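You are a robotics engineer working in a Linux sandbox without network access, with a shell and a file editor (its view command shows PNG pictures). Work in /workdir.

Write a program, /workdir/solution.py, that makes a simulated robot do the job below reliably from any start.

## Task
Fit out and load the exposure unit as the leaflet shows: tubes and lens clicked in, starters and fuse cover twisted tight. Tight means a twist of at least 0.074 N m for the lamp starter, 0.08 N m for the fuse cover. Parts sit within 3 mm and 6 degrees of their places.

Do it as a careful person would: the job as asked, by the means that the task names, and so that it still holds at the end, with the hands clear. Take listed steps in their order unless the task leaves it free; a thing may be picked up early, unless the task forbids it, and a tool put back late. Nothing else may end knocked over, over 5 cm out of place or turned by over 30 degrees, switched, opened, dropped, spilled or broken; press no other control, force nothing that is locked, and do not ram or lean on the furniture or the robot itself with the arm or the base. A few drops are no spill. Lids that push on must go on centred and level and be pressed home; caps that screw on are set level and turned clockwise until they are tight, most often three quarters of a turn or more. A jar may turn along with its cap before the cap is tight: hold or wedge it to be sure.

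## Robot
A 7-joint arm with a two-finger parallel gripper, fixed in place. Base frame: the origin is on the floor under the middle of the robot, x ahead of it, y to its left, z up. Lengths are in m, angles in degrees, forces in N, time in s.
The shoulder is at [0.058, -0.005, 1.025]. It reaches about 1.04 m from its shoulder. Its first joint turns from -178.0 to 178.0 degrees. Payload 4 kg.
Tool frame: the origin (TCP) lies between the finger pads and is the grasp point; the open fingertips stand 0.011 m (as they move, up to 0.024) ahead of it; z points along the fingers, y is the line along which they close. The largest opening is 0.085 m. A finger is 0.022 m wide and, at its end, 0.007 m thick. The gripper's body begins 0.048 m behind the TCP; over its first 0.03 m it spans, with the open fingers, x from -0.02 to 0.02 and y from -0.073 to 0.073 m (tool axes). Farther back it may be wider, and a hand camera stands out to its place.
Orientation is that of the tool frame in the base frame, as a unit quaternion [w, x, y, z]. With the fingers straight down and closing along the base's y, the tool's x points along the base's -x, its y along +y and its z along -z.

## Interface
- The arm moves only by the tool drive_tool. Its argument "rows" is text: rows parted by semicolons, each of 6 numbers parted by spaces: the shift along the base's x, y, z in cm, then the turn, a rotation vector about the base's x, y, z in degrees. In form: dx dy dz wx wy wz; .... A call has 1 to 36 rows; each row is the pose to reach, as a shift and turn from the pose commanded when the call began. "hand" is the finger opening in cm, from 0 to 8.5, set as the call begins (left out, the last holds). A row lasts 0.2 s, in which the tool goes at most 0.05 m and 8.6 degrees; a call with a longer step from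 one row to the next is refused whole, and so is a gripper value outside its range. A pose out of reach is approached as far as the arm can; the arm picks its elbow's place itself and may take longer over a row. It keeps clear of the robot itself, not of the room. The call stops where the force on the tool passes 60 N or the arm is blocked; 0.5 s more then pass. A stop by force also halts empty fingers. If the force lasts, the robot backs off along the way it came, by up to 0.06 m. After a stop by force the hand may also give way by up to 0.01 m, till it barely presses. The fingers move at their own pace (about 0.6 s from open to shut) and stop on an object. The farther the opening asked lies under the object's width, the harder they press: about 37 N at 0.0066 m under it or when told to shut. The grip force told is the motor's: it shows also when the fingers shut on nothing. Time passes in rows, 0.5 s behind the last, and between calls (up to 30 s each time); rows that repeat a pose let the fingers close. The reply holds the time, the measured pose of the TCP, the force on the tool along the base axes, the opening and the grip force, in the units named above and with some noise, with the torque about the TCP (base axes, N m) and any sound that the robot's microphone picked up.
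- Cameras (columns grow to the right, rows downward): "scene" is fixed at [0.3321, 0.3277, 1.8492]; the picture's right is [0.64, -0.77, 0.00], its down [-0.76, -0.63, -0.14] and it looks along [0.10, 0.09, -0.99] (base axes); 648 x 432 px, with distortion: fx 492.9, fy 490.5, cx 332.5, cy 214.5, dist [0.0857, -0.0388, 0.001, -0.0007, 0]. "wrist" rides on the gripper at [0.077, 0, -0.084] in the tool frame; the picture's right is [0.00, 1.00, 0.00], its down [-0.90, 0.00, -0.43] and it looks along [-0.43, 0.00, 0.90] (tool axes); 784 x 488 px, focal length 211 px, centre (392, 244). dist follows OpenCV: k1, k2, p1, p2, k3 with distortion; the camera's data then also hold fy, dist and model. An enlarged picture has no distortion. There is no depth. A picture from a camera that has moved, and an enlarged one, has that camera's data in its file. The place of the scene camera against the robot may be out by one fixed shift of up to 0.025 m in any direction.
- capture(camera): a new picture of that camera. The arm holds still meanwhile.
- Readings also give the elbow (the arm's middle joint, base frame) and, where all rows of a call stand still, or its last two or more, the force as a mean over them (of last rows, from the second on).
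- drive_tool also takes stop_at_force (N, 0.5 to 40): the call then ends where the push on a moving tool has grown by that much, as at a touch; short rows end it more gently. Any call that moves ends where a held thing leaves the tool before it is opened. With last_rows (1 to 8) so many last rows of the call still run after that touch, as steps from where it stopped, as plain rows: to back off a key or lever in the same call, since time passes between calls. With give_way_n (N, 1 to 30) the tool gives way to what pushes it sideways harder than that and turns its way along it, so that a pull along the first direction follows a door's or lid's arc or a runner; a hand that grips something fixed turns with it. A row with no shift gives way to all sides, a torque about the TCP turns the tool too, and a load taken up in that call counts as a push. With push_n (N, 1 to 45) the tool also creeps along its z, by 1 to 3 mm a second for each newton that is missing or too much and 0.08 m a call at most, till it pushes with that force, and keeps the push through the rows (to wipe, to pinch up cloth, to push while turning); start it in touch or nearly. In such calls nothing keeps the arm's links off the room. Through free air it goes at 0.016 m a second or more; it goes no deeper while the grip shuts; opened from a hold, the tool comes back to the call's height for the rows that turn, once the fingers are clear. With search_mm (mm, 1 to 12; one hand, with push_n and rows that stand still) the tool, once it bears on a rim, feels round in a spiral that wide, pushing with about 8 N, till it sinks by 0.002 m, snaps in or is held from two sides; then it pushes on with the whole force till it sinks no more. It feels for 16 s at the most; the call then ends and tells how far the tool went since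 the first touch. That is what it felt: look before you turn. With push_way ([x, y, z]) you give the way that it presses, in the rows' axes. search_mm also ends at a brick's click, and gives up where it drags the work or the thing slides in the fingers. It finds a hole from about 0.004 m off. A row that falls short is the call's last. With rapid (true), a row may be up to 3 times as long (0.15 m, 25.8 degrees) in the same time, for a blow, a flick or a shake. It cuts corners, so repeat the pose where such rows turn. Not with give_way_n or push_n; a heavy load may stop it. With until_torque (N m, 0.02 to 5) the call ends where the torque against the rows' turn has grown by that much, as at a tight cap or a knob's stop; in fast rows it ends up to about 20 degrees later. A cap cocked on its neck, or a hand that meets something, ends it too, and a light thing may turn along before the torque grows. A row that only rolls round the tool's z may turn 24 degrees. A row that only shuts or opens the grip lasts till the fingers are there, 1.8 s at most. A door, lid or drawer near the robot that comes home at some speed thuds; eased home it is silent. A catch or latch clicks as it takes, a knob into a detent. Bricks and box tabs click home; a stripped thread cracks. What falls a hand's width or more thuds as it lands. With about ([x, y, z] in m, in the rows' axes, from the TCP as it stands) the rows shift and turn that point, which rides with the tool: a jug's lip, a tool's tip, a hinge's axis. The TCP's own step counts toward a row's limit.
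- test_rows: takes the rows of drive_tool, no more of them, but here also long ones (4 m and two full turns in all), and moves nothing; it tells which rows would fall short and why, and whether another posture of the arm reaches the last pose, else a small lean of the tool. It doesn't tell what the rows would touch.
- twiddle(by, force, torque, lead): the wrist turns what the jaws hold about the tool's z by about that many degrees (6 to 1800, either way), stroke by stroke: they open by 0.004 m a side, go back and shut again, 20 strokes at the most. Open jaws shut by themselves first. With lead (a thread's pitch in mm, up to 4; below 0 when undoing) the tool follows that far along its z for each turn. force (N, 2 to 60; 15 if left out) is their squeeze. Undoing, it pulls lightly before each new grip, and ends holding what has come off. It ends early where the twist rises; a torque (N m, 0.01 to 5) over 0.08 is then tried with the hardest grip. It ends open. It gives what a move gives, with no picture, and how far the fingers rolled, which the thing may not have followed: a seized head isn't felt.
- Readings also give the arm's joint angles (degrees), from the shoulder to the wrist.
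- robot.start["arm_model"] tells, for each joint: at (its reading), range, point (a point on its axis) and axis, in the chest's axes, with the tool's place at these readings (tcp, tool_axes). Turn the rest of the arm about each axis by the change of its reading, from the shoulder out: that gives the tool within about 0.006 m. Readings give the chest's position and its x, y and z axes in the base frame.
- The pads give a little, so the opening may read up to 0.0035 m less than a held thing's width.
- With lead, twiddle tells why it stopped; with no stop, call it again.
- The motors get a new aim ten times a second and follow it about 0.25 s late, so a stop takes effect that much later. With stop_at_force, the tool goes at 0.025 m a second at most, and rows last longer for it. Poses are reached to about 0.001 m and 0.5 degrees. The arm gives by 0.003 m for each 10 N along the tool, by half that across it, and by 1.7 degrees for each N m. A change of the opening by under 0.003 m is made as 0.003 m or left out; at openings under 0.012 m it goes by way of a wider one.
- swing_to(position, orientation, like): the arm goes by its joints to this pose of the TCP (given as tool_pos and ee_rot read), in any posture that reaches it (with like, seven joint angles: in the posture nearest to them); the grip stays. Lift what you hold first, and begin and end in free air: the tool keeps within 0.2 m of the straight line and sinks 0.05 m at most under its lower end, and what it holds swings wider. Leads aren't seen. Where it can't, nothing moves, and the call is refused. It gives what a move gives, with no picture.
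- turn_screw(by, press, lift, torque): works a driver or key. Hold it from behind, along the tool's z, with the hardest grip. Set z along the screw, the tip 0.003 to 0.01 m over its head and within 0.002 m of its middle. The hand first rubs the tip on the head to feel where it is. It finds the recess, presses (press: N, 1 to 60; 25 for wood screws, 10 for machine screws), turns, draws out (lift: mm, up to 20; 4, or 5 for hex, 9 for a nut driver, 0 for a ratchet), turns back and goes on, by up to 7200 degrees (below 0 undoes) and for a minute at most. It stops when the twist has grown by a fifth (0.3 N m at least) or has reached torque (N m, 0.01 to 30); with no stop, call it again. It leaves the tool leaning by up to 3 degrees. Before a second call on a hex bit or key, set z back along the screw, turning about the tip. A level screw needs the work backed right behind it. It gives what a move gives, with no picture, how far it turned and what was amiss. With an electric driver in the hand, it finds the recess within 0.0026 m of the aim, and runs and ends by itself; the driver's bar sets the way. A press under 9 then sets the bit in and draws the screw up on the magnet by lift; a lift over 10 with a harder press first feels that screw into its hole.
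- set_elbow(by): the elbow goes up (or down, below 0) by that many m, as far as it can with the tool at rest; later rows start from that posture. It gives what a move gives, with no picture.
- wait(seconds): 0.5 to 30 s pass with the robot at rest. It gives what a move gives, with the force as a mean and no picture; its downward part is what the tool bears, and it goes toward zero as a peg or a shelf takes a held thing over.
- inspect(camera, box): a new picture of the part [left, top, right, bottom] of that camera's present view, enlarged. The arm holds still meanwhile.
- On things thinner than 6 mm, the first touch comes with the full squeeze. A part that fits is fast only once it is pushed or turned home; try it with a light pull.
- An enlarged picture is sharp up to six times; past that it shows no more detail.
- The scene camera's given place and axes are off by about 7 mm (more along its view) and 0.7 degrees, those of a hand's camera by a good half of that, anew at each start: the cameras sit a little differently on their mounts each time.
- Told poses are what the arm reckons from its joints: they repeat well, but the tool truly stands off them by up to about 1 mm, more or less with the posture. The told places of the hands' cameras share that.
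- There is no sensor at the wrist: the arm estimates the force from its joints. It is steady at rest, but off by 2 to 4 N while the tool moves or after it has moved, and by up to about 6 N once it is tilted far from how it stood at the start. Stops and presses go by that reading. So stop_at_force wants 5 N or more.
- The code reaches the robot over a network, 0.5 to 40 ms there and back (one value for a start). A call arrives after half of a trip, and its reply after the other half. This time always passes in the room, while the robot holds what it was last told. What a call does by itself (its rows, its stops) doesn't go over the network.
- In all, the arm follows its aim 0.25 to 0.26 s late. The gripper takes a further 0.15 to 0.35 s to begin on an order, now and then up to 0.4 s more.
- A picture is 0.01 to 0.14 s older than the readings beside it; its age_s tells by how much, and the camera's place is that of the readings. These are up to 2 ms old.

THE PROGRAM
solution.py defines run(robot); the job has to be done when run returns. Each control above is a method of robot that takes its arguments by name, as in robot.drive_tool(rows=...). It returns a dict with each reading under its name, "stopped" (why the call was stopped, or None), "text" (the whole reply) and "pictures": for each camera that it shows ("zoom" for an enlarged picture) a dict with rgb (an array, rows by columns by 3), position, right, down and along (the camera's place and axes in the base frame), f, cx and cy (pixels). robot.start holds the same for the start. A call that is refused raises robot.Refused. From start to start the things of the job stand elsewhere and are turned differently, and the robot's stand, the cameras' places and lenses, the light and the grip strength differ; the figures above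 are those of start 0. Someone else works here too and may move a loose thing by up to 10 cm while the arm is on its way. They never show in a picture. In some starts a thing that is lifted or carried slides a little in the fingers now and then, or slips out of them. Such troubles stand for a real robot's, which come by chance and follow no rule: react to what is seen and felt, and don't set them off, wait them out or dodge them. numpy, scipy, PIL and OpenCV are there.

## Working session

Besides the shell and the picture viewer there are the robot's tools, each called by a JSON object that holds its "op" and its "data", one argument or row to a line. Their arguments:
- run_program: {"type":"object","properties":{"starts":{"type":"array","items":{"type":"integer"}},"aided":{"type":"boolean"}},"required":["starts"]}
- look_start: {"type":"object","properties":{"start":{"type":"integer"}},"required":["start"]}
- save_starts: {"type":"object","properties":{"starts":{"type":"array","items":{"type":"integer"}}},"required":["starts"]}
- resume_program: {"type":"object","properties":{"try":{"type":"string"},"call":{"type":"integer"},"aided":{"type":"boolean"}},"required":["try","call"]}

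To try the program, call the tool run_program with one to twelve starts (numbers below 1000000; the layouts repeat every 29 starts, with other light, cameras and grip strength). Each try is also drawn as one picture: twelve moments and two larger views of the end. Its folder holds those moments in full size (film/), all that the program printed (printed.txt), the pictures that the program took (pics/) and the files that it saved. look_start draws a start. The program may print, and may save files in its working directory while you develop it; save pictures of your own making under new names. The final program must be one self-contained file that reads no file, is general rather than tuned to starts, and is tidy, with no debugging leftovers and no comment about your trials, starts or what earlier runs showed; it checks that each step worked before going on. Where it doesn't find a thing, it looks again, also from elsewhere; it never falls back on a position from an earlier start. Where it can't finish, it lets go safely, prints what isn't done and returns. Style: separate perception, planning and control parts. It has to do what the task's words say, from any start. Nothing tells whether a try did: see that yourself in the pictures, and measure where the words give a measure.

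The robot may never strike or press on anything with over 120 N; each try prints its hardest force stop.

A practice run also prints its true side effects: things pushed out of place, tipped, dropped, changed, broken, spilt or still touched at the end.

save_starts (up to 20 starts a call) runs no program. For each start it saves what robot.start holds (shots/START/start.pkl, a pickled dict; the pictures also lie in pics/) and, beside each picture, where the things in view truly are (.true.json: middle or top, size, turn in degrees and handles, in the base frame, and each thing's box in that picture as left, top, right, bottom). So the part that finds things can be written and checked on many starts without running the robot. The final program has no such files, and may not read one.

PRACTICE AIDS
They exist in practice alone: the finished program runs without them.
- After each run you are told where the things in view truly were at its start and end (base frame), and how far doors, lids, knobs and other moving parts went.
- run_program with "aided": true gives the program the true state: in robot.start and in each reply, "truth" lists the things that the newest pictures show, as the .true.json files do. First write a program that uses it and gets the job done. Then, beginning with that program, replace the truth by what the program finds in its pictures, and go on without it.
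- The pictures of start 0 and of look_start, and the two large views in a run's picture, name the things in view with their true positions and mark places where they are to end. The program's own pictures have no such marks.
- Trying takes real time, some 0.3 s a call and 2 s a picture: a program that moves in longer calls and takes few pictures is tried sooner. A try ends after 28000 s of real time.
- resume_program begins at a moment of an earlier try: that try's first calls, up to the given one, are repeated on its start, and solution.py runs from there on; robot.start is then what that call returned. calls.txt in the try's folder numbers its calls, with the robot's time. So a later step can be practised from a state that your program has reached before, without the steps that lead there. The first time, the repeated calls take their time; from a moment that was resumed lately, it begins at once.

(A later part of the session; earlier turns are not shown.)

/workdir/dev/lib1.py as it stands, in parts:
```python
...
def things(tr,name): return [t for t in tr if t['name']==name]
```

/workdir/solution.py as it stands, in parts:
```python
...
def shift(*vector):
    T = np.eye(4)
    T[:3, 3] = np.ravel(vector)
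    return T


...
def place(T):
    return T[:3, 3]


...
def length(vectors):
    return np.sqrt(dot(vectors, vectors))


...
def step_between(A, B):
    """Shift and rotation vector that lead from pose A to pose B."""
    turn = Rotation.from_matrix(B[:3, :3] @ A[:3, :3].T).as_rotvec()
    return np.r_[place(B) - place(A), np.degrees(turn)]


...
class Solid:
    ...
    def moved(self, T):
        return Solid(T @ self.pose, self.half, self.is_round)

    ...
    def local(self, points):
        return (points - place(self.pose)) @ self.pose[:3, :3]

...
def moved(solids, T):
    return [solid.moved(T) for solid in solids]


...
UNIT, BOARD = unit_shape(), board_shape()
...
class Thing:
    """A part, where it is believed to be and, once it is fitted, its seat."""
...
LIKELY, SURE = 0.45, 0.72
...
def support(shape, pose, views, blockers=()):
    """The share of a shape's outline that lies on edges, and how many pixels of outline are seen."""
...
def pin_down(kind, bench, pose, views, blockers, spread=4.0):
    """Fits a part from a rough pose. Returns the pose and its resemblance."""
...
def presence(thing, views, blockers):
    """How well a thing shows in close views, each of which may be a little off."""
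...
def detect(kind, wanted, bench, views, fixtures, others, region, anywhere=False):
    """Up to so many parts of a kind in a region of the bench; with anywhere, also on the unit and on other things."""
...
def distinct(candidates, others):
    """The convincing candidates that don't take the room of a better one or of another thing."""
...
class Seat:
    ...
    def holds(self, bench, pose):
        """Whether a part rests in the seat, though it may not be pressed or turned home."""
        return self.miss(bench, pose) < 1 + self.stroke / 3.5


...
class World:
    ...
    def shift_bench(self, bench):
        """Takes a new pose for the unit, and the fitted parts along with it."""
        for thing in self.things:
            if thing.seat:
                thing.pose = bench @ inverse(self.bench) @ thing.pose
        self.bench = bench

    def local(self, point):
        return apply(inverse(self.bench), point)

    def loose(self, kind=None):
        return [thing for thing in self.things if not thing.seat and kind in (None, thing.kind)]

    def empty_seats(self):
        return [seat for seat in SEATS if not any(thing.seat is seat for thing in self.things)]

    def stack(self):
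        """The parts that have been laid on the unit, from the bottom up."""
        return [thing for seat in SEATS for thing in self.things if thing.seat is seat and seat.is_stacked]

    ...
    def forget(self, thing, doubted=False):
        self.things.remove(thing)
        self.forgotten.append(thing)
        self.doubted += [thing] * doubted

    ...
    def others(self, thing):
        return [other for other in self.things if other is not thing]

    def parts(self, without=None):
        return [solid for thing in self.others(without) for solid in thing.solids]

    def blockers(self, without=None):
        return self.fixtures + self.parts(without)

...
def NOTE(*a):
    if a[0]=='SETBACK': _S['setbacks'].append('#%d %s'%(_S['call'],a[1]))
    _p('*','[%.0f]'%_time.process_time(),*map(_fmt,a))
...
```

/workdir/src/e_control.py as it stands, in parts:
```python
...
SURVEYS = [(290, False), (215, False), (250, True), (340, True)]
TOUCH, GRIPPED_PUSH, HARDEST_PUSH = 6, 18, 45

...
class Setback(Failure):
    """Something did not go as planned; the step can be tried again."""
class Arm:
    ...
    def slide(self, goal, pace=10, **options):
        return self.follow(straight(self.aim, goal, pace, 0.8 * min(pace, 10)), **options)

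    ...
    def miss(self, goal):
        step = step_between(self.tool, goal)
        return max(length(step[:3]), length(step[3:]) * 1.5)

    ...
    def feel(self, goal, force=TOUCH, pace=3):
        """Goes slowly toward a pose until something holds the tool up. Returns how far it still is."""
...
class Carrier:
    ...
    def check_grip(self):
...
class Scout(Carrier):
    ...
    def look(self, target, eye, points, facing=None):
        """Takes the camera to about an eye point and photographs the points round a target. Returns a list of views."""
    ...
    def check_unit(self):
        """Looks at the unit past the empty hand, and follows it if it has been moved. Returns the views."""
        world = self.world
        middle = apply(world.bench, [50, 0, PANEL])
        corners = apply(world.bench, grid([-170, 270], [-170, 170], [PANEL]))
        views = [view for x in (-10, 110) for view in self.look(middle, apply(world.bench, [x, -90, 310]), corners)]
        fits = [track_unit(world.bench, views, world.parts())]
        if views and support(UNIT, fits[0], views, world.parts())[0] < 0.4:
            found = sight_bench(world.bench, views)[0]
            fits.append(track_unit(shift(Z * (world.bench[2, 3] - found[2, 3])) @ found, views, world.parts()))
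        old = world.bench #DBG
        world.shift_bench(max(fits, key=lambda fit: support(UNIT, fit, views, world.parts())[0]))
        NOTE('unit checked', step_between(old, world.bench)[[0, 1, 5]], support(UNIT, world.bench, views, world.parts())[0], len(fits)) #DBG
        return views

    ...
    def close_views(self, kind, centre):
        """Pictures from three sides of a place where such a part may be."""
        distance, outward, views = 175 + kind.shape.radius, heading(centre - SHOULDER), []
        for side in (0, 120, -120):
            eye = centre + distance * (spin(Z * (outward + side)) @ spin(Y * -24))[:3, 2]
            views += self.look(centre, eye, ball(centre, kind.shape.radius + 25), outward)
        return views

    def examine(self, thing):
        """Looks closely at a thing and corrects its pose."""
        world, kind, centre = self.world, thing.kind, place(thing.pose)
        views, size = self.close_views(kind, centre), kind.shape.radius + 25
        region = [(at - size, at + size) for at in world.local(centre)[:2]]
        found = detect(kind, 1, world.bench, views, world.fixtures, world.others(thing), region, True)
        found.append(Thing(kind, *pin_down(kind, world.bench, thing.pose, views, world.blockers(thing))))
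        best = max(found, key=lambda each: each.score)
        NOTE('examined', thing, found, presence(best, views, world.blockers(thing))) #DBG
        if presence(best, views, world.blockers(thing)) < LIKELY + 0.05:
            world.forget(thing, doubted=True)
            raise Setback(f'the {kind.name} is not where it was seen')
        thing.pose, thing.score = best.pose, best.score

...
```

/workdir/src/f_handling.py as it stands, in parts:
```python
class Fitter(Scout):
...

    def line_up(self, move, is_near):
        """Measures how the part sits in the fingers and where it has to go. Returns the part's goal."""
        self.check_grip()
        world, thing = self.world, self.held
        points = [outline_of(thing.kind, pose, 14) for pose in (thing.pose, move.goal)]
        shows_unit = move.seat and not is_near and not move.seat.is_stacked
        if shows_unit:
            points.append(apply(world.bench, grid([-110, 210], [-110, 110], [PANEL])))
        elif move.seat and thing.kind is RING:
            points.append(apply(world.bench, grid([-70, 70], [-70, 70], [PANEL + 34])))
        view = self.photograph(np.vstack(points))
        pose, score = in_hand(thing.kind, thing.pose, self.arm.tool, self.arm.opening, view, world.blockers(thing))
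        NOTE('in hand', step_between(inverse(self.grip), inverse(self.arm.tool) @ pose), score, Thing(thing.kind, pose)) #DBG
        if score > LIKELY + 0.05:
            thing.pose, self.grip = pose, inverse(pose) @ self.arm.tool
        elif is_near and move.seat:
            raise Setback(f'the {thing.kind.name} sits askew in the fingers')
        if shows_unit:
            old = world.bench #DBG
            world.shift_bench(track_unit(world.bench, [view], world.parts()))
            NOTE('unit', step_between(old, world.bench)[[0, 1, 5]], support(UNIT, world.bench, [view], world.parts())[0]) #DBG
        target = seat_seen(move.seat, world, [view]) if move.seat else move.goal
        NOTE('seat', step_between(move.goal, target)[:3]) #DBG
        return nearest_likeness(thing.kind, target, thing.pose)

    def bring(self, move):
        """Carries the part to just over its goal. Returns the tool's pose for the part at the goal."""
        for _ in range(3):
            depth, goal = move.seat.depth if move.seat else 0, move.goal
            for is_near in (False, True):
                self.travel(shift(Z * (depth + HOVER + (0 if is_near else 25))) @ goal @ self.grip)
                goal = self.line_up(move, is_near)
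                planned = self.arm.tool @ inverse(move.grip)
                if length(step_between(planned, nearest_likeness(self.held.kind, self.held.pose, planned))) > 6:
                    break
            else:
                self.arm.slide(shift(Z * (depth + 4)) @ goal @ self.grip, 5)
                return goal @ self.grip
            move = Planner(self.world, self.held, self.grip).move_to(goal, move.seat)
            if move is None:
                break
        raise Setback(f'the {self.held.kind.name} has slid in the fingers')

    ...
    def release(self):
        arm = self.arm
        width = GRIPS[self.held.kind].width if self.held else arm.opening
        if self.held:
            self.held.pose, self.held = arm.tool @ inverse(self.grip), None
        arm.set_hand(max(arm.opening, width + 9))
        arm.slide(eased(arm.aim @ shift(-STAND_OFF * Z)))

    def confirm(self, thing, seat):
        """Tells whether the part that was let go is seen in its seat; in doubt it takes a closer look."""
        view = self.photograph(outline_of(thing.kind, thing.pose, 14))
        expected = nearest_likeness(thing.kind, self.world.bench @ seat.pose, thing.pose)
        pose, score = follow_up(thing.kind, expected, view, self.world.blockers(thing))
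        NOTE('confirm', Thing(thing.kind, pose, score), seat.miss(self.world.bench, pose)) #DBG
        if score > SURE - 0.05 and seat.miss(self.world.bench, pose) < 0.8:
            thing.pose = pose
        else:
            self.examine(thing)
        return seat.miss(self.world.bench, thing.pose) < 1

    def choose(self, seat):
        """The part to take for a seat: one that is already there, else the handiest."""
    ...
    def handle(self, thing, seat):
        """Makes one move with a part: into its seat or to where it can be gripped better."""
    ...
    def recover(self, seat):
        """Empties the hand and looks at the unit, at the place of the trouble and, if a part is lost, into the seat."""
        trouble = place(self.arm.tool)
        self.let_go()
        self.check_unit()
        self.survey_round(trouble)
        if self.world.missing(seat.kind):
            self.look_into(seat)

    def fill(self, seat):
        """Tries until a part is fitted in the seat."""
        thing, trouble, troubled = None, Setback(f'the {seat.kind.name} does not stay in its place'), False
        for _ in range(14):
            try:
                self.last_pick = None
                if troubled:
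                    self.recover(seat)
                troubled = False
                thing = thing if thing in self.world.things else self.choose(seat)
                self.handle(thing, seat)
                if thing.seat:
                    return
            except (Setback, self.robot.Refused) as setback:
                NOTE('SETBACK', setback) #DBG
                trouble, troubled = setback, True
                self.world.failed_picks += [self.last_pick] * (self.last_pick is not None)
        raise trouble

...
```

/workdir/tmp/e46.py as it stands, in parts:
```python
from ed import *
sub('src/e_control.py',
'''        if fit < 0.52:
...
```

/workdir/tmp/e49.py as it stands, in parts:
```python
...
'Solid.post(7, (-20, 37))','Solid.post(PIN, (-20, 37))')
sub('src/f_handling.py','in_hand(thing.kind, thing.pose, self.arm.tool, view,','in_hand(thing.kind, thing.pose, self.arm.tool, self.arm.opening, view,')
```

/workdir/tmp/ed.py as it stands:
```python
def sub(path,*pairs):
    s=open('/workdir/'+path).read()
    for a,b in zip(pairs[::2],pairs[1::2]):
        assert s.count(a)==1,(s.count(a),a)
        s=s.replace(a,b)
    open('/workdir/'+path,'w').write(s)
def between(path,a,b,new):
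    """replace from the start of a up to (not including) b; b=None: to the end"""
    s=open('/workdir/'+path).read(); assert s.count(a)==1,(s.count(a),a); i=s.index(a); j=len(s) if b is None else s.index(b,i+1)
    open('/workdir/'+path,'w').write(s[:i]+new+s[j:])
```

View /workdir/tmp/m.png

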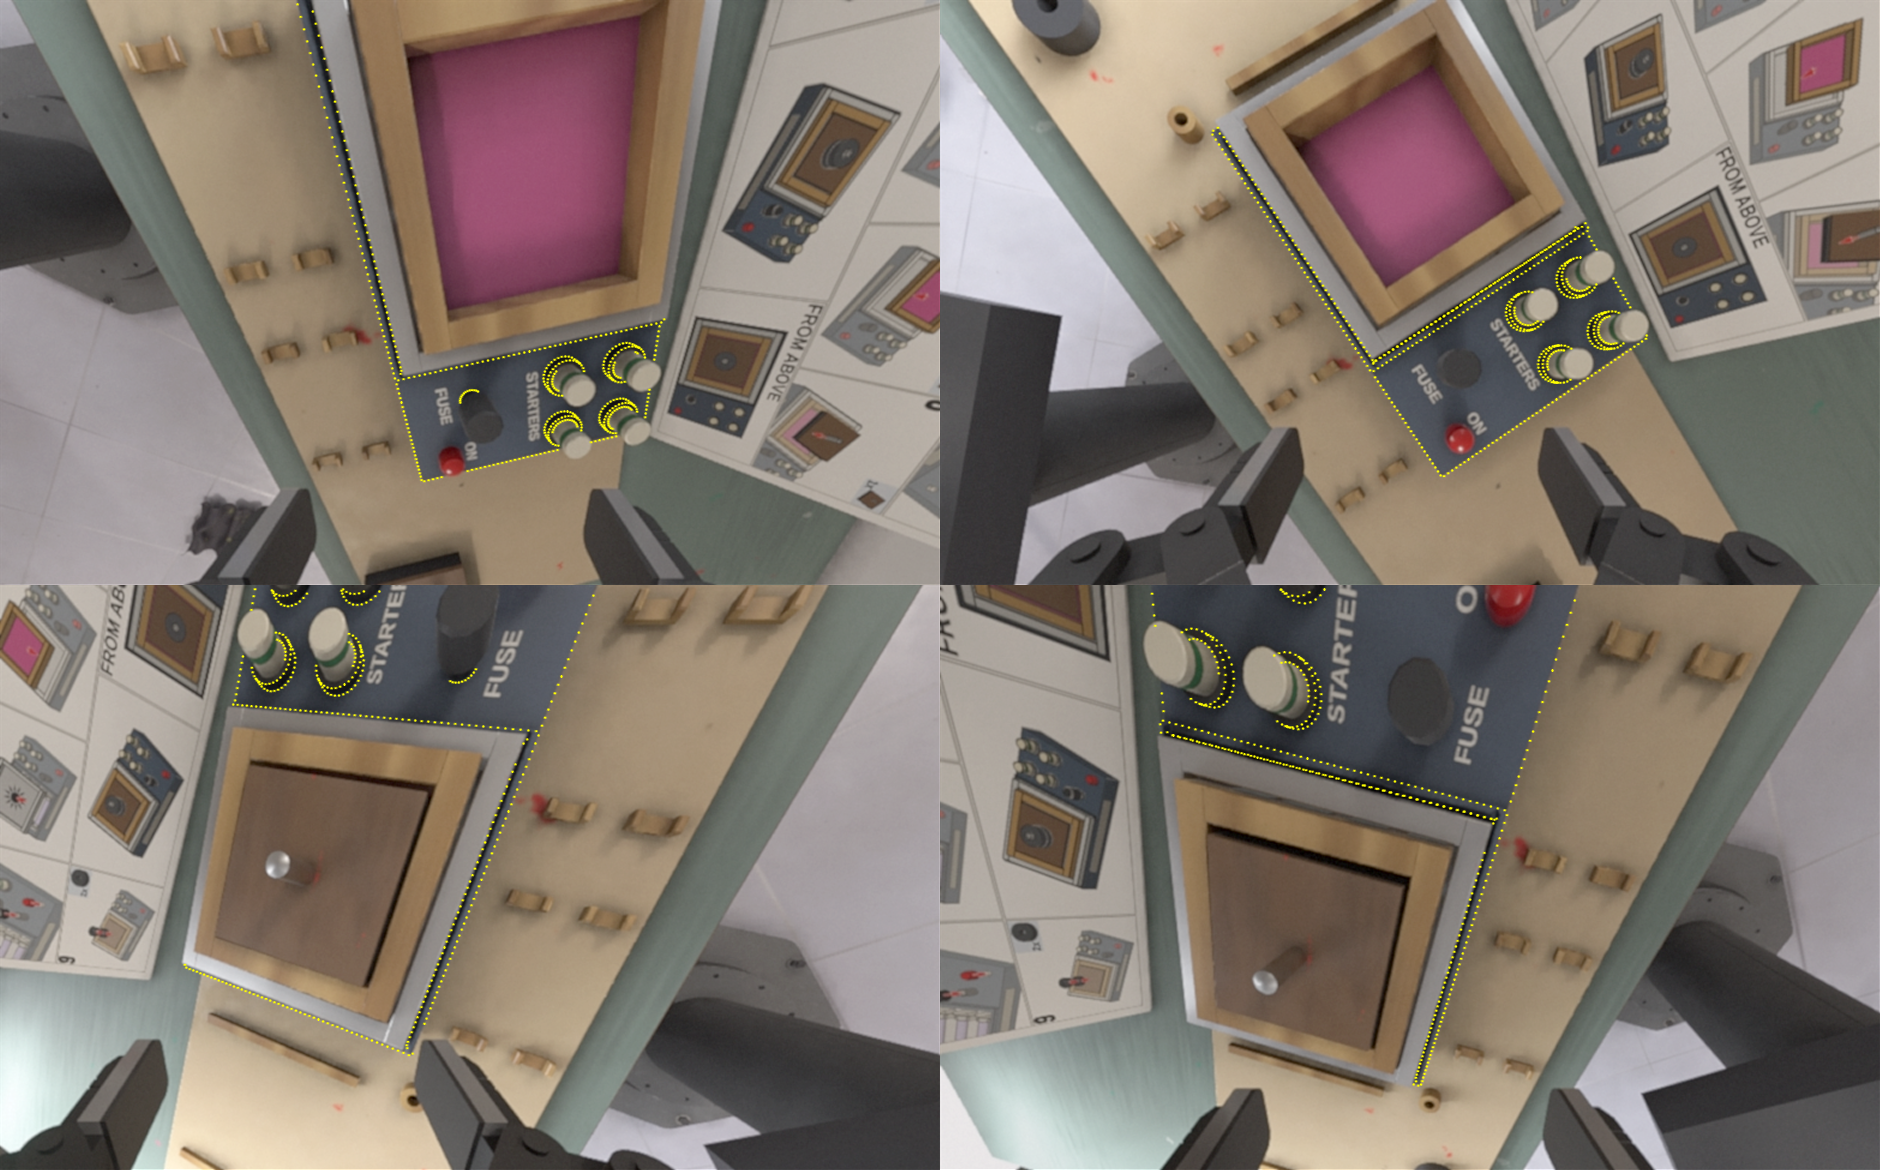

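```bash
cd /workdir/tmp; cat > e51.py <<'E'
from ed import *
sub('src/e_control.py',
'''TOUCH, GRIPPED_PUSH, HARDEST_PUSH = 6, 18, 45''','''TOUCH, LIGHT_PULL, GRIPPED_PUSH, HARDEST_PUSH = 6, 10, 18, 45''',
'''        """Looks at the unit past the empty hand, and follows it if it has been moved. Returns the views."""
''','''        """Looks at the unit past the empty hand, and follows it if it has been moved. Returns the views.

        Under the stack, too little of it shows to tell a small nudge.
        """
''',
'''        old = world.bench #DBG
        world.shift_bench(max(fits, key=lambda fit: support(UNIT, fit, views, world.parts())[0]))
        NOTE('unit checked', step_between(old, world.bench)[[0, 1, 5]], support(UNIT, world.bench, views, world.parts())[0], len(fits)) #DBG
''','''        found = max(fits, key=lambda fit: support(UNIT, fit, views, world.parts())[0])
        NOTE('unit checked', step_between(world.bench, found)[[0, 1, 5]], support(UNIT, found, views, world.parts())[0], len(fits)) #DBG
        if not world.stack() or length(step_between(world.bench, found) * [1, 1, 1, 0, 0, 2]) > 5:
            world.shift_bench(found)
''')
between('src/e_control.py','    def examine(self, thing):',None,'''    def scrutinise(self, thing):
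        """Looks closely at where a thing may be and corrects its pose. Tells whether it is there."""
        world, kind, centre = self.world, thing.kind, place(thing.pose)
        views, size = self.close_views(kind, centre), kind.shape.radius + 25
        region = [(at - size, at + size) for at in world.local(centre)[:2]]
        found = detect(kind, 1, world.bench, views, world.fixtures, world.others(thing), region, True)
        found.append(Thing(kind, *pin_down(kind, world.bench, thing.pose, views, world.blockers(thing))))
        best = max(found, key=lambda each: each.score)
        NOTE('examined', thing, found, presence(best, views, world.blockers(thing))) #DBG
        is_there = presence(best, views, world.blockers(thing)) > LIKELY + 0.05
        if is_there:
            thing.pose, thing.score = best.pose, best.score
        return is_there

    def examine(self, thing):
        if not self.scrutinise(thing):
            self.world.forget(thing, doubted=True)
            raise Setback(f'the {thing.kind.name} is not where it was seen')

    def look_into(self, seat):
        """Looks whether a part that went astray has come to rest in its seat or close by."""
        world = self.world
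        thing = Thing(seat.kind, shift(Z * seat.stroke / 2) @ world.bench @ seat.pose)
        if self.scrutinise(thing) and (seat.holds(world.bench, thing.pose) or distinct([thing], world.things)):
            world.things.append(thing)
''')
sub('src/f_handling.py',
'''    def line_up(self, move, is_near):''','''    def lift(self):
        """Lifts the part with a light pull. One that holds against it is let go; in a seat, it counts as fitted."""
        arm, thing, start = self.arm, self.held, self.arm.aim
        is_stuck = all(arm.feel(shift(10 * Z) @ start, LIGHT_PULL, 1.5) > 6 for _ in range(2))
        self.check_grip()
        if is_stuck:
            arm.slide(start, 2)
            self.release()
            thing.seat = next((seat for seat in self.world.empty_seats() if seat.kind is thing.kind and seat.stroke
                               and seat.miss(self.world.bench, thing.pose) < 3), None)
            raise Setback(f'the {thing.kind.name} is stuck')

    def line_up(self, move, is_near):''',
'''        """Carries the part to just over its goal. Returns the tool's pose for the part at the goal."""
''','''        """Carries the part to just over its goal. Returns the tool's pose for the part at the goal."""
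        self.lift()
''',
'''in doubt it takes a closer look."""''','''in doubt it takes a new look at both."""''',
'''        else:
            self.examine(thing)
        return seat.miss''','''        else:
            self.check_unit()
            self.examine(thing)
        return seat.miss''',
'''                thing = thing if thing in self.world.things else self.choose(seat)
                self.handle(thing, seat)
                if thing.seat:
                    return
''','''                if seat in self.world.empty_seats():
                    thing = thing if thing in self.world.loose() else self.choose(seat)
                    self.handle(thing, seat)
                if seat not in self.world.empty_seats():
                    return
''')
E
python e51.py; cd ..; cat dev/xr.py; cat dev/mkres.py; cat dev/x2.py | head -60; python dev/build.py final; awk 'length>120' solution.py; python -m pyflakes solution.py 2>/dev/null | head
```

```text
def restored(robot):
    d={'bench': [[0.7012292904840709, 0.7129357523077182, -0.00030862377429039813, 535.1410155893353], [-0.7129356759664719, 0.7012293583057906, 0.00033012766902305055, 549.4759059140298], [0.00045177586927610896, -1.1466291975144698e-05, 0.9999998978835389, 751.5348182277061], [0.0, 0.0, 0.0, 1.0]], 'mount': [[0.9999805587816868, 5.563481375288136e-05, -0.00623529978694823, 0.11520586363408664], [-8.497952756708236e-05, 0.9999889228403053, -0.004706057284654121, 1.455489894349394], [0.0062349688969162015, 0.0047064956659971895, 0.9999694865651656, 5.15744513297823], [0.0, 0.0, 0.0, 1.0]], 'tint': [0.006180860102176666, -0.01739753782749176, 4.649754524230957], 'grip': [[-0.9874196881894772, 0.07793474046735198, -0.13758101469345843, 2.4010972313007812], [0.07877918280044888, 0.9968918484143725, -0.0006949260889029122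, 0.22404508872421047], [0.1370992331601041, -0.011524703608426445, -0.9904902732857347, 19.116527748877843], [0.0, 0.0, 0.0, 1.0]], 'things': [('glass top', [[0.7036333739718685, 0.710563188007869, 0.00017573007030626127, 363.7568089700099], [-0.7105631699348307, 0.7036333958169855, -0.00016069605363850818, 738.186114420538], [-0.00023783424629041498, -1.1796209404052497e-05, 0.9999999716478599, 767.5802648458026], [0.0, 0.0, 0.0, 1.0]], False, False), ('coated screen', [[0.7022426309230748, 0.7119376989379833, -1.2046894501076543e-05, 793.2017084054593], [-0.7119376980844924, 0.7022426307567777, 3.9924355688598826e-05, 332.78521545538047], [3.688349680740916e-05, -1.9459946236505394e-05, 0.9999999991304596, 764.6775061879239], [0.0, 0.0, 0.0, 1.0]], False, False), ('pressure pad', [[0.9325854143557049, 0.3609493657590863, 1.7003270435046854e-05, 767.0819567143134], [-0.36094936524128307, 0.9325854143086, -2.7400209856309195e-05, 93.18484883032893], [-2.5747090372570202e-05, 1.941571639172293e-05, 0.9999999994800588, 788.7474315310183], [0.0, 0.0, 0.0, 1.0]], False, False), ('lamp tube', [[-0.05732405575854899, 0.7134246060826732, 0.6983833360463091, 577.0722227402056], [-0.05570245378292961, 0.6961584220849791, -0.7157238908983768, 591.1590589663016], [-0.9968004761605763, -0.07992986172847204, -0.00016712305645795128, 778.0413751460576], [0.0, 0.0, 0.0, 1.0]], True, False), ('lamp tube', [[0.08167504240209399, -0.7089712453930203, 0.7004919418911869, 492.1344826633802], [0.08274582807524283, -0.6955900507760938, -0.713657907682283, 507.3968374996126], [0.9932181610224212, 0.11625082566236135, 0.0018520658899694707, 778.0885341455504], [0.0, 0.0, 0.0, 1.0]], True, False), ('lamp tube', [[-0.2283783473828842, -0.6756689191119679, 0.7009385438058946, 549.884854907557], [-0.22518060106068072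, -0.6637837341209797, -0.7132214601527068, 563.2765888034257], [0.9471731770656375, -0.32072210098849274, -0.0005537011054642369, 778.0424219984615], [0.0, 0.0, 0.0, 1.0]], True, False), ('lamp tube', [[-0.107270610231859, -0.7033696793521641, 0.7026835065294467, 522.7381153352086], [-0.10948569623046903, -0.6941062627058536, -0.7114979820023677, 536.0079249571859], [0.9881831300429161, -0.15325661565017404, -0.0025517166850614914, 778.1445265536868], [0.0, 0.0, 0.0, 1.0]], True, False), ('ring weight', [[0.6973938214961605, 0.7166881174813461, -1.6166142594333979e-07, 154.4310635473728], [-0.7166881174794955, 0.6973938214948394, 2.1261875270177486e-06, 678.0264261772262], [1.636555015763694e-06, -1.3669292216528009e-06, 0.9999999999977268, 759.3796065827323], [0.0, 0.0, 0.0, 1.0]], False, False), ('ring weight', [[0.7037825389921397, 0.7104154682284157, -1.765155475353872e-05, 253.677292584282], [-0.7104154679215258, 0.7037825392099327, 2.1001384377223834e-05, 635.8392086984785], [2.734256434123659e-05, -2.240470089573276e-06, 0.9999999996236821, 759.4217304449029], [0.0, 0.0, 0.0, 1.0]], False, False), ('lamp starter', [[-0.9925489121501507, -0.12184636772171649, 0.0003459227885419699, 715.9546214403348], [0.12184646353438279, -0.9925489237162366, 0.000270839256772909, 473.3956768282456], [0.0003103445117820046, 0.00031097067811729196, 0.9999999034917556, 816.9741885577439], [0.0, 0.0, 0.0, 1.0]], True, False), ('lamp starter', [[-0.9962479920929208, 0.0865428656577094, 0.0005202447259308017, 680.9779868585248], [-0.0865427398046251, -0.9962481049915168, 0.00025978437251211105, 508.7884491204288], [0.0005407753063908004, 0.00021378625554132474, 0.9999998309287385, 816.9142545633555], [0.0, 0.0, 0.0, 1.0]], True, False), ('lamp starter', [[-0.9028790591711604, -0.4298898873757691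, -0.002022187490690858, 645.3779394270871], [0.4298891947700874, -0.9028813098814805, 0.0007877097350915024, 473.98798352168546], [-0.0021644237397240285, -0.00015810992752789436, 0.9999976451327901, 816.8458177266677], [0.0, 0.0, 0.0, 1.0]], True, False), ('lamp starter', [[-0.936248331754647, -0.35132347717675, -0.0032978282366341065, 680.3294036975097], [0.3513222816299031, -0.9362541022686347, 0.0009541569647418283, 438.17113910728864], [-0.003422822957751596, -0.00026527267404623386, 0.9999941069393409, 816.9307208857769], [0.0, 0.0, 0.0, 1.0]], True, False), ('pilot lens', [[0.4879799695692947, 0.8728534159887809, 0.0015695527600894418, 611.8088682548029], [-0.8728384242770167, 0.4879810343392866, -0.00525311629181214, 364.60919564134514], [-0.0053511124792130806, 0.0011934495702863464, 0.9999849705237366, 809.8312288429087], [0.0, 0.0, 0.0, 1.0]], True, False), ('fuse cover', [[0.010386643400714398, -0.9999432537658172, -0.002367886630910628, 595.8166440852339], [0.9999457947222857, 0.01038489525064195, 0.0007493783093348459, 417.8452165995924], [-0.0007247455303104787, -0.0023755418042295186, 0.99999691576777, 829.4573131847241], [0.0, 0.0, 0.0, 1.0]], True, False), ('fuse', [[0.08369915555003063, 0.9964908537307011, -0.0006555846784043239, 595.1249674620726], [-0.996489597337055, 0.0836978829718184, -0.001773917999931783, 417.521548804783], [-0.00171282201250914, 0.0008017587508127711, 0.9999982117102304, 818.7113806391693], [0.0, 0.0, 0.0, 1.0]], True, False)]}
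    if 'wrist' not in robot.start['pictures']: robot.start['pictures'].update(robot.capture(camera='wrist')['pictures'])
    f=Fitter(robot); _S['w']=f; f.world=World(np.array(d['bench'])); f.mount=np.array(d['mount']); f.tint=np.array(d['tint'])
    for n,T,fit,h in d['things']:
        t=Thing({k.name:k for k in KINDS}[n],np.array(T)); t.seat=min((s for s in SEATS if s.kind is t.kind),key=lambda s:s.miss(f.world.bench,t.pose)) if fit else None; f.world.things.append(t)
        if h: f.held=t; f.grip=np.array(d['grip']); f.taken_from=t.pose; f.check_grip()
    return f
def experiment(robot):
    f=restored(robot)
    def probe(seat,tag):
        w=f.world; gone=[t for t in w.things if t.seat is seat]; w.things=[t for t in w.things if t not in gone]; keep=list(w.things)
        NOTE('PROBE',tag,seat.kind.name); f.look_into(seat); w.things=keep+gone
    for k in (3,7,9,10): probe(SEATS[k],'full')
    for seat in f.world.empty_seats():
        probe(seat,'empty'); f.check_stack(); f.fill(seat); probe(seat,'full')
    f.check_stack(); f.withdraw()
"""mkres.py run call body.py -> dev/xr.py : restores the state of the last picture before the call"""
import sys,pickle,numpy as np
S=pickle.load(open('/workdir/runs/%s/shots.pkl'%sys.argv[1],'rb')); c=int(sys.argv[2])
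e=[e for e in S if e['call']<=c][-1]
L=lambda a:None if a is None else np.array(a).tolist()
d=dict(bench=L(e['bench']),mount=L(e['mount']),tint=L(e['tint']),grip=L(e['grip']),things=[(n,L(T),bool(f),bool(h)) for n,T,f,h in e['things']])
open('/workdir/dev/xr.py','w').write('''
def restored(robot):
    d=%r
    if 'wrist' not in robot.start['pictures']: robot.start['pictures'].update(robot.capture(camera='wrist')['pictures'])
    f=Fitter(robot); _S['w']=f; f.world=World(np.array(d['bench'])); f.mount=np.array(d['mount']); f.tint=np.array(d['tint'])
    for n,T,fit,h in d['things']:
        t=Thing({k.name:k for k in KINDS}[n],np.array(T)); t.seat=min((s for s in SEATS if s.kind is t.kind),key=lambda s:s.miss(f.world.bench,t.pose)) if fit else None; f.world.things.append(t)
        if h: f.held=t; f.grip=np.array(d['grip']); f.taken_from=t.pose; f.check_grip()
    return f
'''%d+open(sys.argv[3]).read())
def experiment(robot):
    arm=Arm(robot); c=place(arm.tool); t0=arm.tool; out=[]
    def tr():
        r=robot.inspect(camera='wrist',box=[300,200,484,400])
        l=[t for t in r['truth'] if length(np.array(t['centre'])*1000-c)<45 and t['name'] in('lamp starter','fuse cover')]
        return (l[0]['yaw'],l[0]['centre'][2]) if l else None
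    print(tr())
    for k in range(1,21):
        arm.follow(twist(arm.aim,c,5 if k<13 else 15,0))
        print('%.1f T%.3f F%.1f'%(twisted_by(t0,arm.tool,250),arm.torque[2],arm.force[2]),arm.heard,arm.stopped or '',tr() if k%2 else '',end=' | ')
    arm.set_hand(36); print('open',arm.torque,tr())
        spots[:, 2] = (ground(spots[:, None] + body, piled) - body[:, 2]).max(1) + body[:, 2].min() - lowest + kind.perch
```

```bash
cd /workdir; wc -l solution.py src/*.py; awk 'length>120 {print FILENAME": "FNR": "$0}' src/*.py; ls runs | tail -30
```

```text
  2162 solution.py
   269 src/a_geometry.py
   180 src/b_models.py
   537 src/c_perception.py
   529 src/d_planning.py
   335 src/e_control.py
   339 src/f_handling.py
  4351 total
src/c_perception.py: 331:         spots[:, 2] = (ground(spots[:, None] + body, piled) - body[:, 2]).max(1) + body[:, 2].min() - lowest + kind.perch
src/e_control.py: 219:         NOTE('calibrated', self.world.bench, step_between(np.eye(4), mount), [support(UNIT, self.world.bench, [view])[0] for view in views]) #DBG
src/e_control.py: 235:         NOTE('unit checked', step_between(world.bench, found)[[0, 1, 5]], support(UNIT, found, views, world.parts())[0], len(fits)) #DBG
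src/e_control.py: 249:             NOTE('stack', Thing(thing.kind, thing.pose, support(thing.kind.shape, thing.pose, views, blockers)[0]), thing.seat.miss(world.bench, thing.pose)) #DBG
src/f_handling.py: 54:         NOTE('in hand', step_between(inverse(self.grip), inverse(self.arm.tool) @ pose), score, Thing(thing.kind, pose)) #DBG
src/f_handling.py: 62:             NOTE('unit', step_between(old, world.bench)[[0, 1, 5]], support(UNIT, world.bench, [view], world.parts())[0]) #DBG
028_start119
028_start121
028_start122
028_start128
028_start129
028_start131
028_start133
029_start116
030_start120
030_start123
030_start124
030_start125
030_start126
030_start127
030_start130
030_start132
030_start134
030_start135
030_start145
030_start158
031_start136
031_start137
031_start138
031_start139
031_start140
031_start141
031_start142
031_start143
031_start144
031_start164
```

```bash
cd /workdir; cat src/f_handling.py
```

```text
class Fitter(Scout):
    """Picks up the parts and fits them."""

    def __init__(self, robot):
        super().__init__(robot)
        self.last_pick = self.taken_from = None

    def pick(self, move):
        arm, thing, width = self.arm, move.thing, GRIPS[move.thing.kind].width
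        tool = self.last_pick = move.start @ move.grip
        self.travel(tool @ shift(-STAND_OFF * Z), widest_opening(tool, width, self.world.obstacles(thing)))
        view = self.photograph(outline_of(thing.kind, thing.pose, 12))
        pose, score = follow_up(thing.kind, thing.pose, view, self.world.blockers(thing))
        NOTE('stand-off', step_between(thing.pose, pose), score) #DBG
        if score < LIKELY:
            raise Setback(f'the {thing.kind.name} has moved')
        tool, thing.pose = pose @ inverse(thing.pose) @ tool, pose
        arm.slide(tool @ shift(-(STAND_OFF - 8) * Z))
        if arm.feel(tool) > 2.5:
            raise Setback(f'something is in the way to the {thing.kind.name}')
        arm.set_hand(0)
        if abs(arm.opening - width) > 3.5:
            raise Setback(f'the fingers did not close on the {thing.kind.name}')
        self.held, self.taken_from = thing, thing.pose
        self.grip = move.grip @ shift(place(inverse(tool) @ arm.tool) * [1, 0, 1])
        self.check_grip()

    def lift(self):
        """Lifts the part with a light pull. One that holds against it is let go; in a seat, it counts as fitted."""
        arm, thing, start = self.arm, self.held, self.arm.aim
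        is_stuck = all(arm.feel(shift(10 * Z) @ start, LIGHT_PULL, 1.5) > 6 for _ in range(2))
        self.check_grip()
        if is_stuck:
            arm.slide(start, 2)
            self.release()
            thing.seat = next((seat for seat in self.world.empty_seats() if seat.kind is thing.kind and seat.stroke
                               and seat.miss(self.world.bench, thing.pose) < 3), None)
            raise Setback(f'the {thing.kind.name} is stuck')

    def line_up(self, move, is_near):
        """Measures how the part sits in the fingers and where it has to go. Returns the part's goal."""
        self.check_grip()
        world, thing = self.world, self.held
        points = [outline_of(thing.kind, pose, 14) for pose in (thing.pose, move.goal)]
        shows_unit = move.seat and not is_near and not move.seat.is_stacked
        if shows_unit:
            points.append(apply(world.bench, grid([-110, 210], [-110, 110], [PANEL])))
        elif move.seat and thing.kind is RING:
            points.append(apply(world.bench, grid([-70, 70], [-70, 70], [PANEL + 34])))
        view = self.photograph(np.vstack(points))
        pose, score = in_hand(thing.kind, thing.pose, self.arm.tool, self.arm.opening, view, world.blockers(thing))
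        NOTE('in hand', step_between(inverse(self.grip), inverse(self.arm.tool) @ pose), score, Thing(thing.kind, pose)) #DBG
        if score > LIKELY + 0.05:
            thing.pose, self.grip = pose, inverse(pose) @ self.arm.tool
        elif is_near and move.seat:
            raise Setback(f'the {thing.kind.name} sits askew in the fingers')
        if shows_unit:
            old = world.bench #DBG
            world.shift_bench(track_unit(world.bench, [view], world.parts()))
            NOTE('unit', step_between(old, world.bench)[[0, 1, 5]], support(UNIT, world.bench, [view], world.parts())[0]) #DBG
        target = seat_seen(move.seat, world, [view]) if move.seat else move.goal
        NOTE('seat', step_between(move.goal, target)[:3]) #DBG
        return nearest_likeness(thing.kind, target, thing.pose)

    def bring(self, move):
        """Carries the part to just over its goal. Returns the tool's pose for the part at the goal."""
        self.lift()
        for _ in range(3):
            depth, goal = move.seat.depth if move.seat else 0, move.goal
            for is_near in (False, True):
                self.travel(shift(Z * (depth + HOVER + (0 if is_near else 25))) @ goal @ self.grip)
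                goal = self.line_up(move, is_near)
                planned = self.arm.tool @ inverse(move.grip)
                if length(step_between(planned, nearest_likeness(self.held.kind, self.held.pose, planned))) > 6:
                    break
            else:
                self.arm.slide(shift(Z * (depth + 4)) @ goal @ self.grip, 5)
                return goal @ self.grip
            move = Planner(self.world, self.held, self.grip).move_to(goal, move.seat)
            if move is None:
                break
        raise Setback(f'the {self.held.kind.name} has slid in the fingers')

    def insert(self, seat, tool):
        """Lowers the part into its seat, feeling round for it if it catches on the rim."""
        arm, tool = self.arm, shift(Z * seat.slack) @ tool
        beyond = 10 + seat.slack if seat.kind.square else 0 if seat.slack else 5
        left = arm.feel(shift(-Z * beyond) @ tool, pace=1.3 if seat.is_stacked else 3) - beyond
        NOTE('felt', left, step_between(tool, arm.tool)) #DBG
        if left > seat.stroke + 3 and not (seat.kind.square or arm.clicked):
            arm.follow([arm.aim], push_n=8, push_way=[0, 0, -1], search_mm=3)
            tool = shift((place(arm.tool) - place(tool)) * [1, 1, 0]) @ tool
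            left = arm.feel(shift(-Z * beyond) @ tool) - beyond
            NOTE('searched', left) #DBG
        self.check_grip()
        if left > (15 if seat.kind.square else seat.stroke + 3) and not arm.clicked:
            raise Setback(f'the {seat.kind.name} does not go in')

    def press_gripped(self, seat):
        """Presses ever harder, yielding sideways, until the part clicks or would slide in the fingers."""
        arm, start, unloaded = self.arm, self.arm.tool, self.arm.force
        for _ in range(10):
            if arm.clicked or arm.force[2] > GRIPPED_PUSH or start[2, 3] - arm.tool[2, 3] > seat.stroke + 2:
                break
            arm.slide(shift((arm.force - unloaded) * [0.3, 0.3, 0] - 2.5 * Z) @ arm.aim, 1.5)
        arm.slide(arm.tool, 5)

    def touch(self, thing, tool):
        """Sets the shut finger tips on top of a part."""
        self.travel(shift(Z * 20) @ tool, 0)
        if abs(self.arm.feel(shift(-4 * Z) @ tool) - 4) > 3.5:
            raise Setback(f'the {thing.kind.name} is not under the fingers')

    def press_down(self, thing):
        """Presses a part that rests on its seat with the shut finger tips, until it clicks or can take no more."""
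        tool = Planner(self.world, thing).pressing()
        if tool is None:
            raise Setback(f'there is no way to press the {thing.kind.name}')
        self.touch(thing, tool)
        self.arm.push([25, 32, 39, HARDEST_PUSH, HARDEST_PUSH])
        self.arm.set_hand(60)

    def tighten(self, seat):
        """Turns the part clockwise, stroke by stroke, until the fingers slip round it. Tells whether they do."""
        arm, width, turned = self.arm, GRIPS[seat.kind].width, 0
        obstacles, centre = self.world.obstacles(self.held), place(self.held.pose)
        for _ in range(20):
            wanted = max(seat.turn - turned, 0) + 60
            ahead, back = twist_range(arm.aim, centre, width, obstacles)
            if ahead < min(wanted, ahead + back - 20):
                back = min(back, wanted - ahead + 10)
                arm.set_hand(width + 8)
                arm.follow(twist(arm.aim, centre, -back, 0))
                ahead += back
            arm.set_hand(0)
            self.check_grip()
            stroke, torques = min(ahead, wanted), []
            turned += stroke
            poses = twist(arm.aim, centre, stroke, seat.pitch * (turned < seat.turn + 90))
            for batch in [poses[:-3]] + [[pose] for pose in poses[-3:]] if turned > seat.turn else [poses]:
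                if not arm.follow(batch):
                    return False
                torques.append(arm.torque[2])
            arm.set_hand(width + 8)
            NOTE('turned', turned, ahead, back, np.array(torques), np.mean(torques) - arm.torque[2]) #DBG
            if turned > seat.turn + 20 and np.mean(torques) - arm.torque[2] > seat.torque:
                return True
            if turned > seat.turn + 400:
                break
        return False

    def release(self):
        arm = self.arm
        width = GRIPS[self.held.kind].width if self.held else arm.opening
        if self.held:
            self.held.pose, self.held = arm.tool @ inverse(self.grip), None
        arm.set_hand(max(arm.opening, width + 9))
        arm.slide(eased(arm.aim @ shift(-STAND_OFF * Z)))

    def confirm(self, thing, seat):
        """Tells whether the part that was let go is seen in its seat; in doubt it takes a new look at both."""
        view = self.photograph(outline_of(thing.kind, thing.pose, 14))
        expected = nearest_likeness(thing.kind, self.world.bench @ seat.pose, thing.pose)
        pose, score = follow_up(thing.kind, expected, view, self.world.blockers(thing))
        NOTE('confirm', Thing(thing.kind, pose, score), seat.miss(self.world.bench, pose)) #DBG
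        if score > SURE - 0.05 and seat.miss(self.world.bench, pose) < 0.8:
            thing.pose = pose
        else:
            self.check_unit()
            self.examine(thing)
        return seat.miss(self.world.bench, thing.pose) < 1

    def choose(self, seat):
        """The part to take for a seat: one that is already there, else the handiest."""
        if not self.world.loose(seat.kind):
            self.search(seat.kind)
        things = self.world.loose(seat.kind)
        if not things:
            raise Failure(f'no {seat.kind.name} was found')
        nearest = min(things, key=lambda thing: seat.miss(self.world.bench, thing.pose))
        move = cheapest(Planner(self.world, thing).toward(seat) for thing in things)
        return move.thing if move and seat.miss(self.world.bench, nearest.pose) > 8 else nearest

    def stage(self, move):
        """Sets a part down on a free spot."""
        self.pick(move)
        self.arm.feel(shift(-3 * Z) @ self.bring(move))
        self.release()

    def roll(self, thing, tool, stroke):
        """Rolls a lying part along under the finger tips."""
        arm = self.arm
        self.touch(thing, tool)
        arm.slide(shift(stroke - 1.5 * Z) @ arm.aim, 1.5)
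        arm.slide(shift(Z * 25) @ arm.aim, 3)
        thing.pose = shift(stroke / 2) @ thing.pose

    def make_room(self, thing, seat):
        """Rolls a part out of a nook, or takes away the neighbour that hems it in."""
        planner = Planner(self.world, thing)
        other = planner.hindrance(seat)
        if other:
            self.examine(other)
            move = Planner(self.world, other).aside(90)
            NOTE('clearing', move) #DBG
            if move:
                return self.stage(move)
        roll = planner.way_out(seat)
        rolling = roll is not None and planner.rolling(roll)
        NOTE('rolling', roll, rolling and rolling[1]) #DBG
        if not rolling:
            raise Setback(f'there is no way to take the {thing.kind.name}')
        self.roll(thing, *rolling)

    def fit(self, move):
        """Puts a part into its seat and makes it fast. One that twice bears the hardest press in silence is home."""
        arm, thing, seat = self.arm, move.thing, move.seat
        arm.clicked = False
        if seat.torque and seat.holds(self.world.bench, thing.pose):
            move.start = nearest_likeness(thing.kind, thing.pose, move.goal)
            self.pick(move)
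        else:
            self.pick(move)
            self.insert(seat, self.bring(move))
        if seat.clicks:
            self.press_gripped(seat)
        is_fast = self.tighten(seat) if seat.torque else True
        self.release()
        if seat.clicks and not arm.clicked:
            self.examine(thing)
            if seat.holds(self.world.bench, thing.pose):
                self.press_down(thing)
                thing.hard_presses += 1
            is_fast = arm.clicked or thing.hard_presses > 1
        if is_fast and self.confirm(thing, seat):
            thing.seat = seat

    def handle(self, thing, seat):
        """Makes one move with a part: into its seat or to where it can be gripped better."""
        load = self.world.load_on(thing)
        self.examine(load or thing)
        move = Planner(self.world, load).aside() if load else Planner(self.world, thing).toward(seat)
        NOTE(move) #DBG
        if move is None:
            self.make_room(thing, seat)
        elif move.seat is None:
            self.stage(move)
        else:
            self.fit(move)

    def let_go(self):
        """Puts down what the hand holds, on a free spot or back where it was if it can, and gets clear."""
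        arm = self.arm
        if self.held:
            arm.feel(shift(30 * Z) @ arm.aim, 10)
            planner = Planner(self.world, self.held, self.grip)
            moves = [planner.aside(), planner.move_to(self.taken_from)]
            move = next(filter(None, moves[::-1] if self.held.kind.square else moves), None)
            if move:
                self.travel(shift(Z * 30) @ move.goal @ self.grip)
            arm.feel(shift(-Z * (45 if move else 250)) @ arm.aim)
        if self.held or arm.tool[2, 3] < self.world.bench[2, 3] + 130:
            self.release()

    def recover(self, seat):
        """Empties the hand and looks at the unit, at the place of the trouble and, if a part is lost, into the seat."""
        trouble = place(self.arm.tool)
        self.let_go()
        self.check_unit()
        self.survey_round(trouble)
        if self.world.missing(seat.kind):
            self.look_into(seat)

    def fill(self, seat):
        """Tries until a part is fitted in the seat."""
        thing, trouble, troubled = None, Setback(f'the {seat.kind.name} does not stay in its place'), False
        for _ in range(14):
            try:
                self.last_pick = None
                if troubled:
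                    self.recover(seat)
                troubled = False
                if seat in self.world.empty_seats():
                    thing = thing if thing in self.world.loose() else self.choose(seat)
                    self.handle(thing, seat)
                if seat not in self.world.empty_seats():
                    return
            except (Setback, self.robot.Refused) as setback:
                NOTE('SETBACK', setback) #DBG
                trouble, troubled = setback, True
                self.world.failed_picks += [self.last_pick] * (self.last_pick is not None)
        raise trouble

    def next_seat(self):
        """The first seat that is empty, or None."""
        if all(seat.is_stacked for seat in self.world.empty_seats()):
            self.check_stack()
        return next(iter(self.world.empty_seats()), None)

    def fill_all(self):
        for step in (self.find_bench, self.calibrate, self.take_stock):
            self.persist(step)
        for _ in range(len(SEATS) + 12):
            seat = self.persist(self.next_seat)
            if seat is None:
                return
            NOTE('SEAT', seat.kind.name, SEATS.index(seat)) #DBG
            self.fill(seat)
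        raise Failure('the stack on the unit keeps shifting')

    def persist(self, step):
        """Does a step, and up to twice more if it meets with a setback."""
        for _ in range(2):
            with contextlib.suppress(Setback, self.robot.Refused):
                return step()
        return step()

    def withdraw(self):
        """Empties the hand and lifts it clear of the work."""
        for _ in range(3):
            if self.held:
                with contextlib.suppress(Setback, self.robot.Refused):
                    self.let_go()
        if self.world:
            self.rise()


def run(robot):
    fitter = Fitter(robot)
    _S['w'] = fitter #DBG
    try:
        fitter.fill_all()
    except (Failure, robot.Refused) as trouble:
        empty = fitter.world.empty_seats() if fitter.world else SEATS
        print(f'Stopped: {trouble}. Not fitted:', ', '.join(seat.kind.name for seat in empty) or 'nothing')
    finally:
        fitter.withdraw()
```

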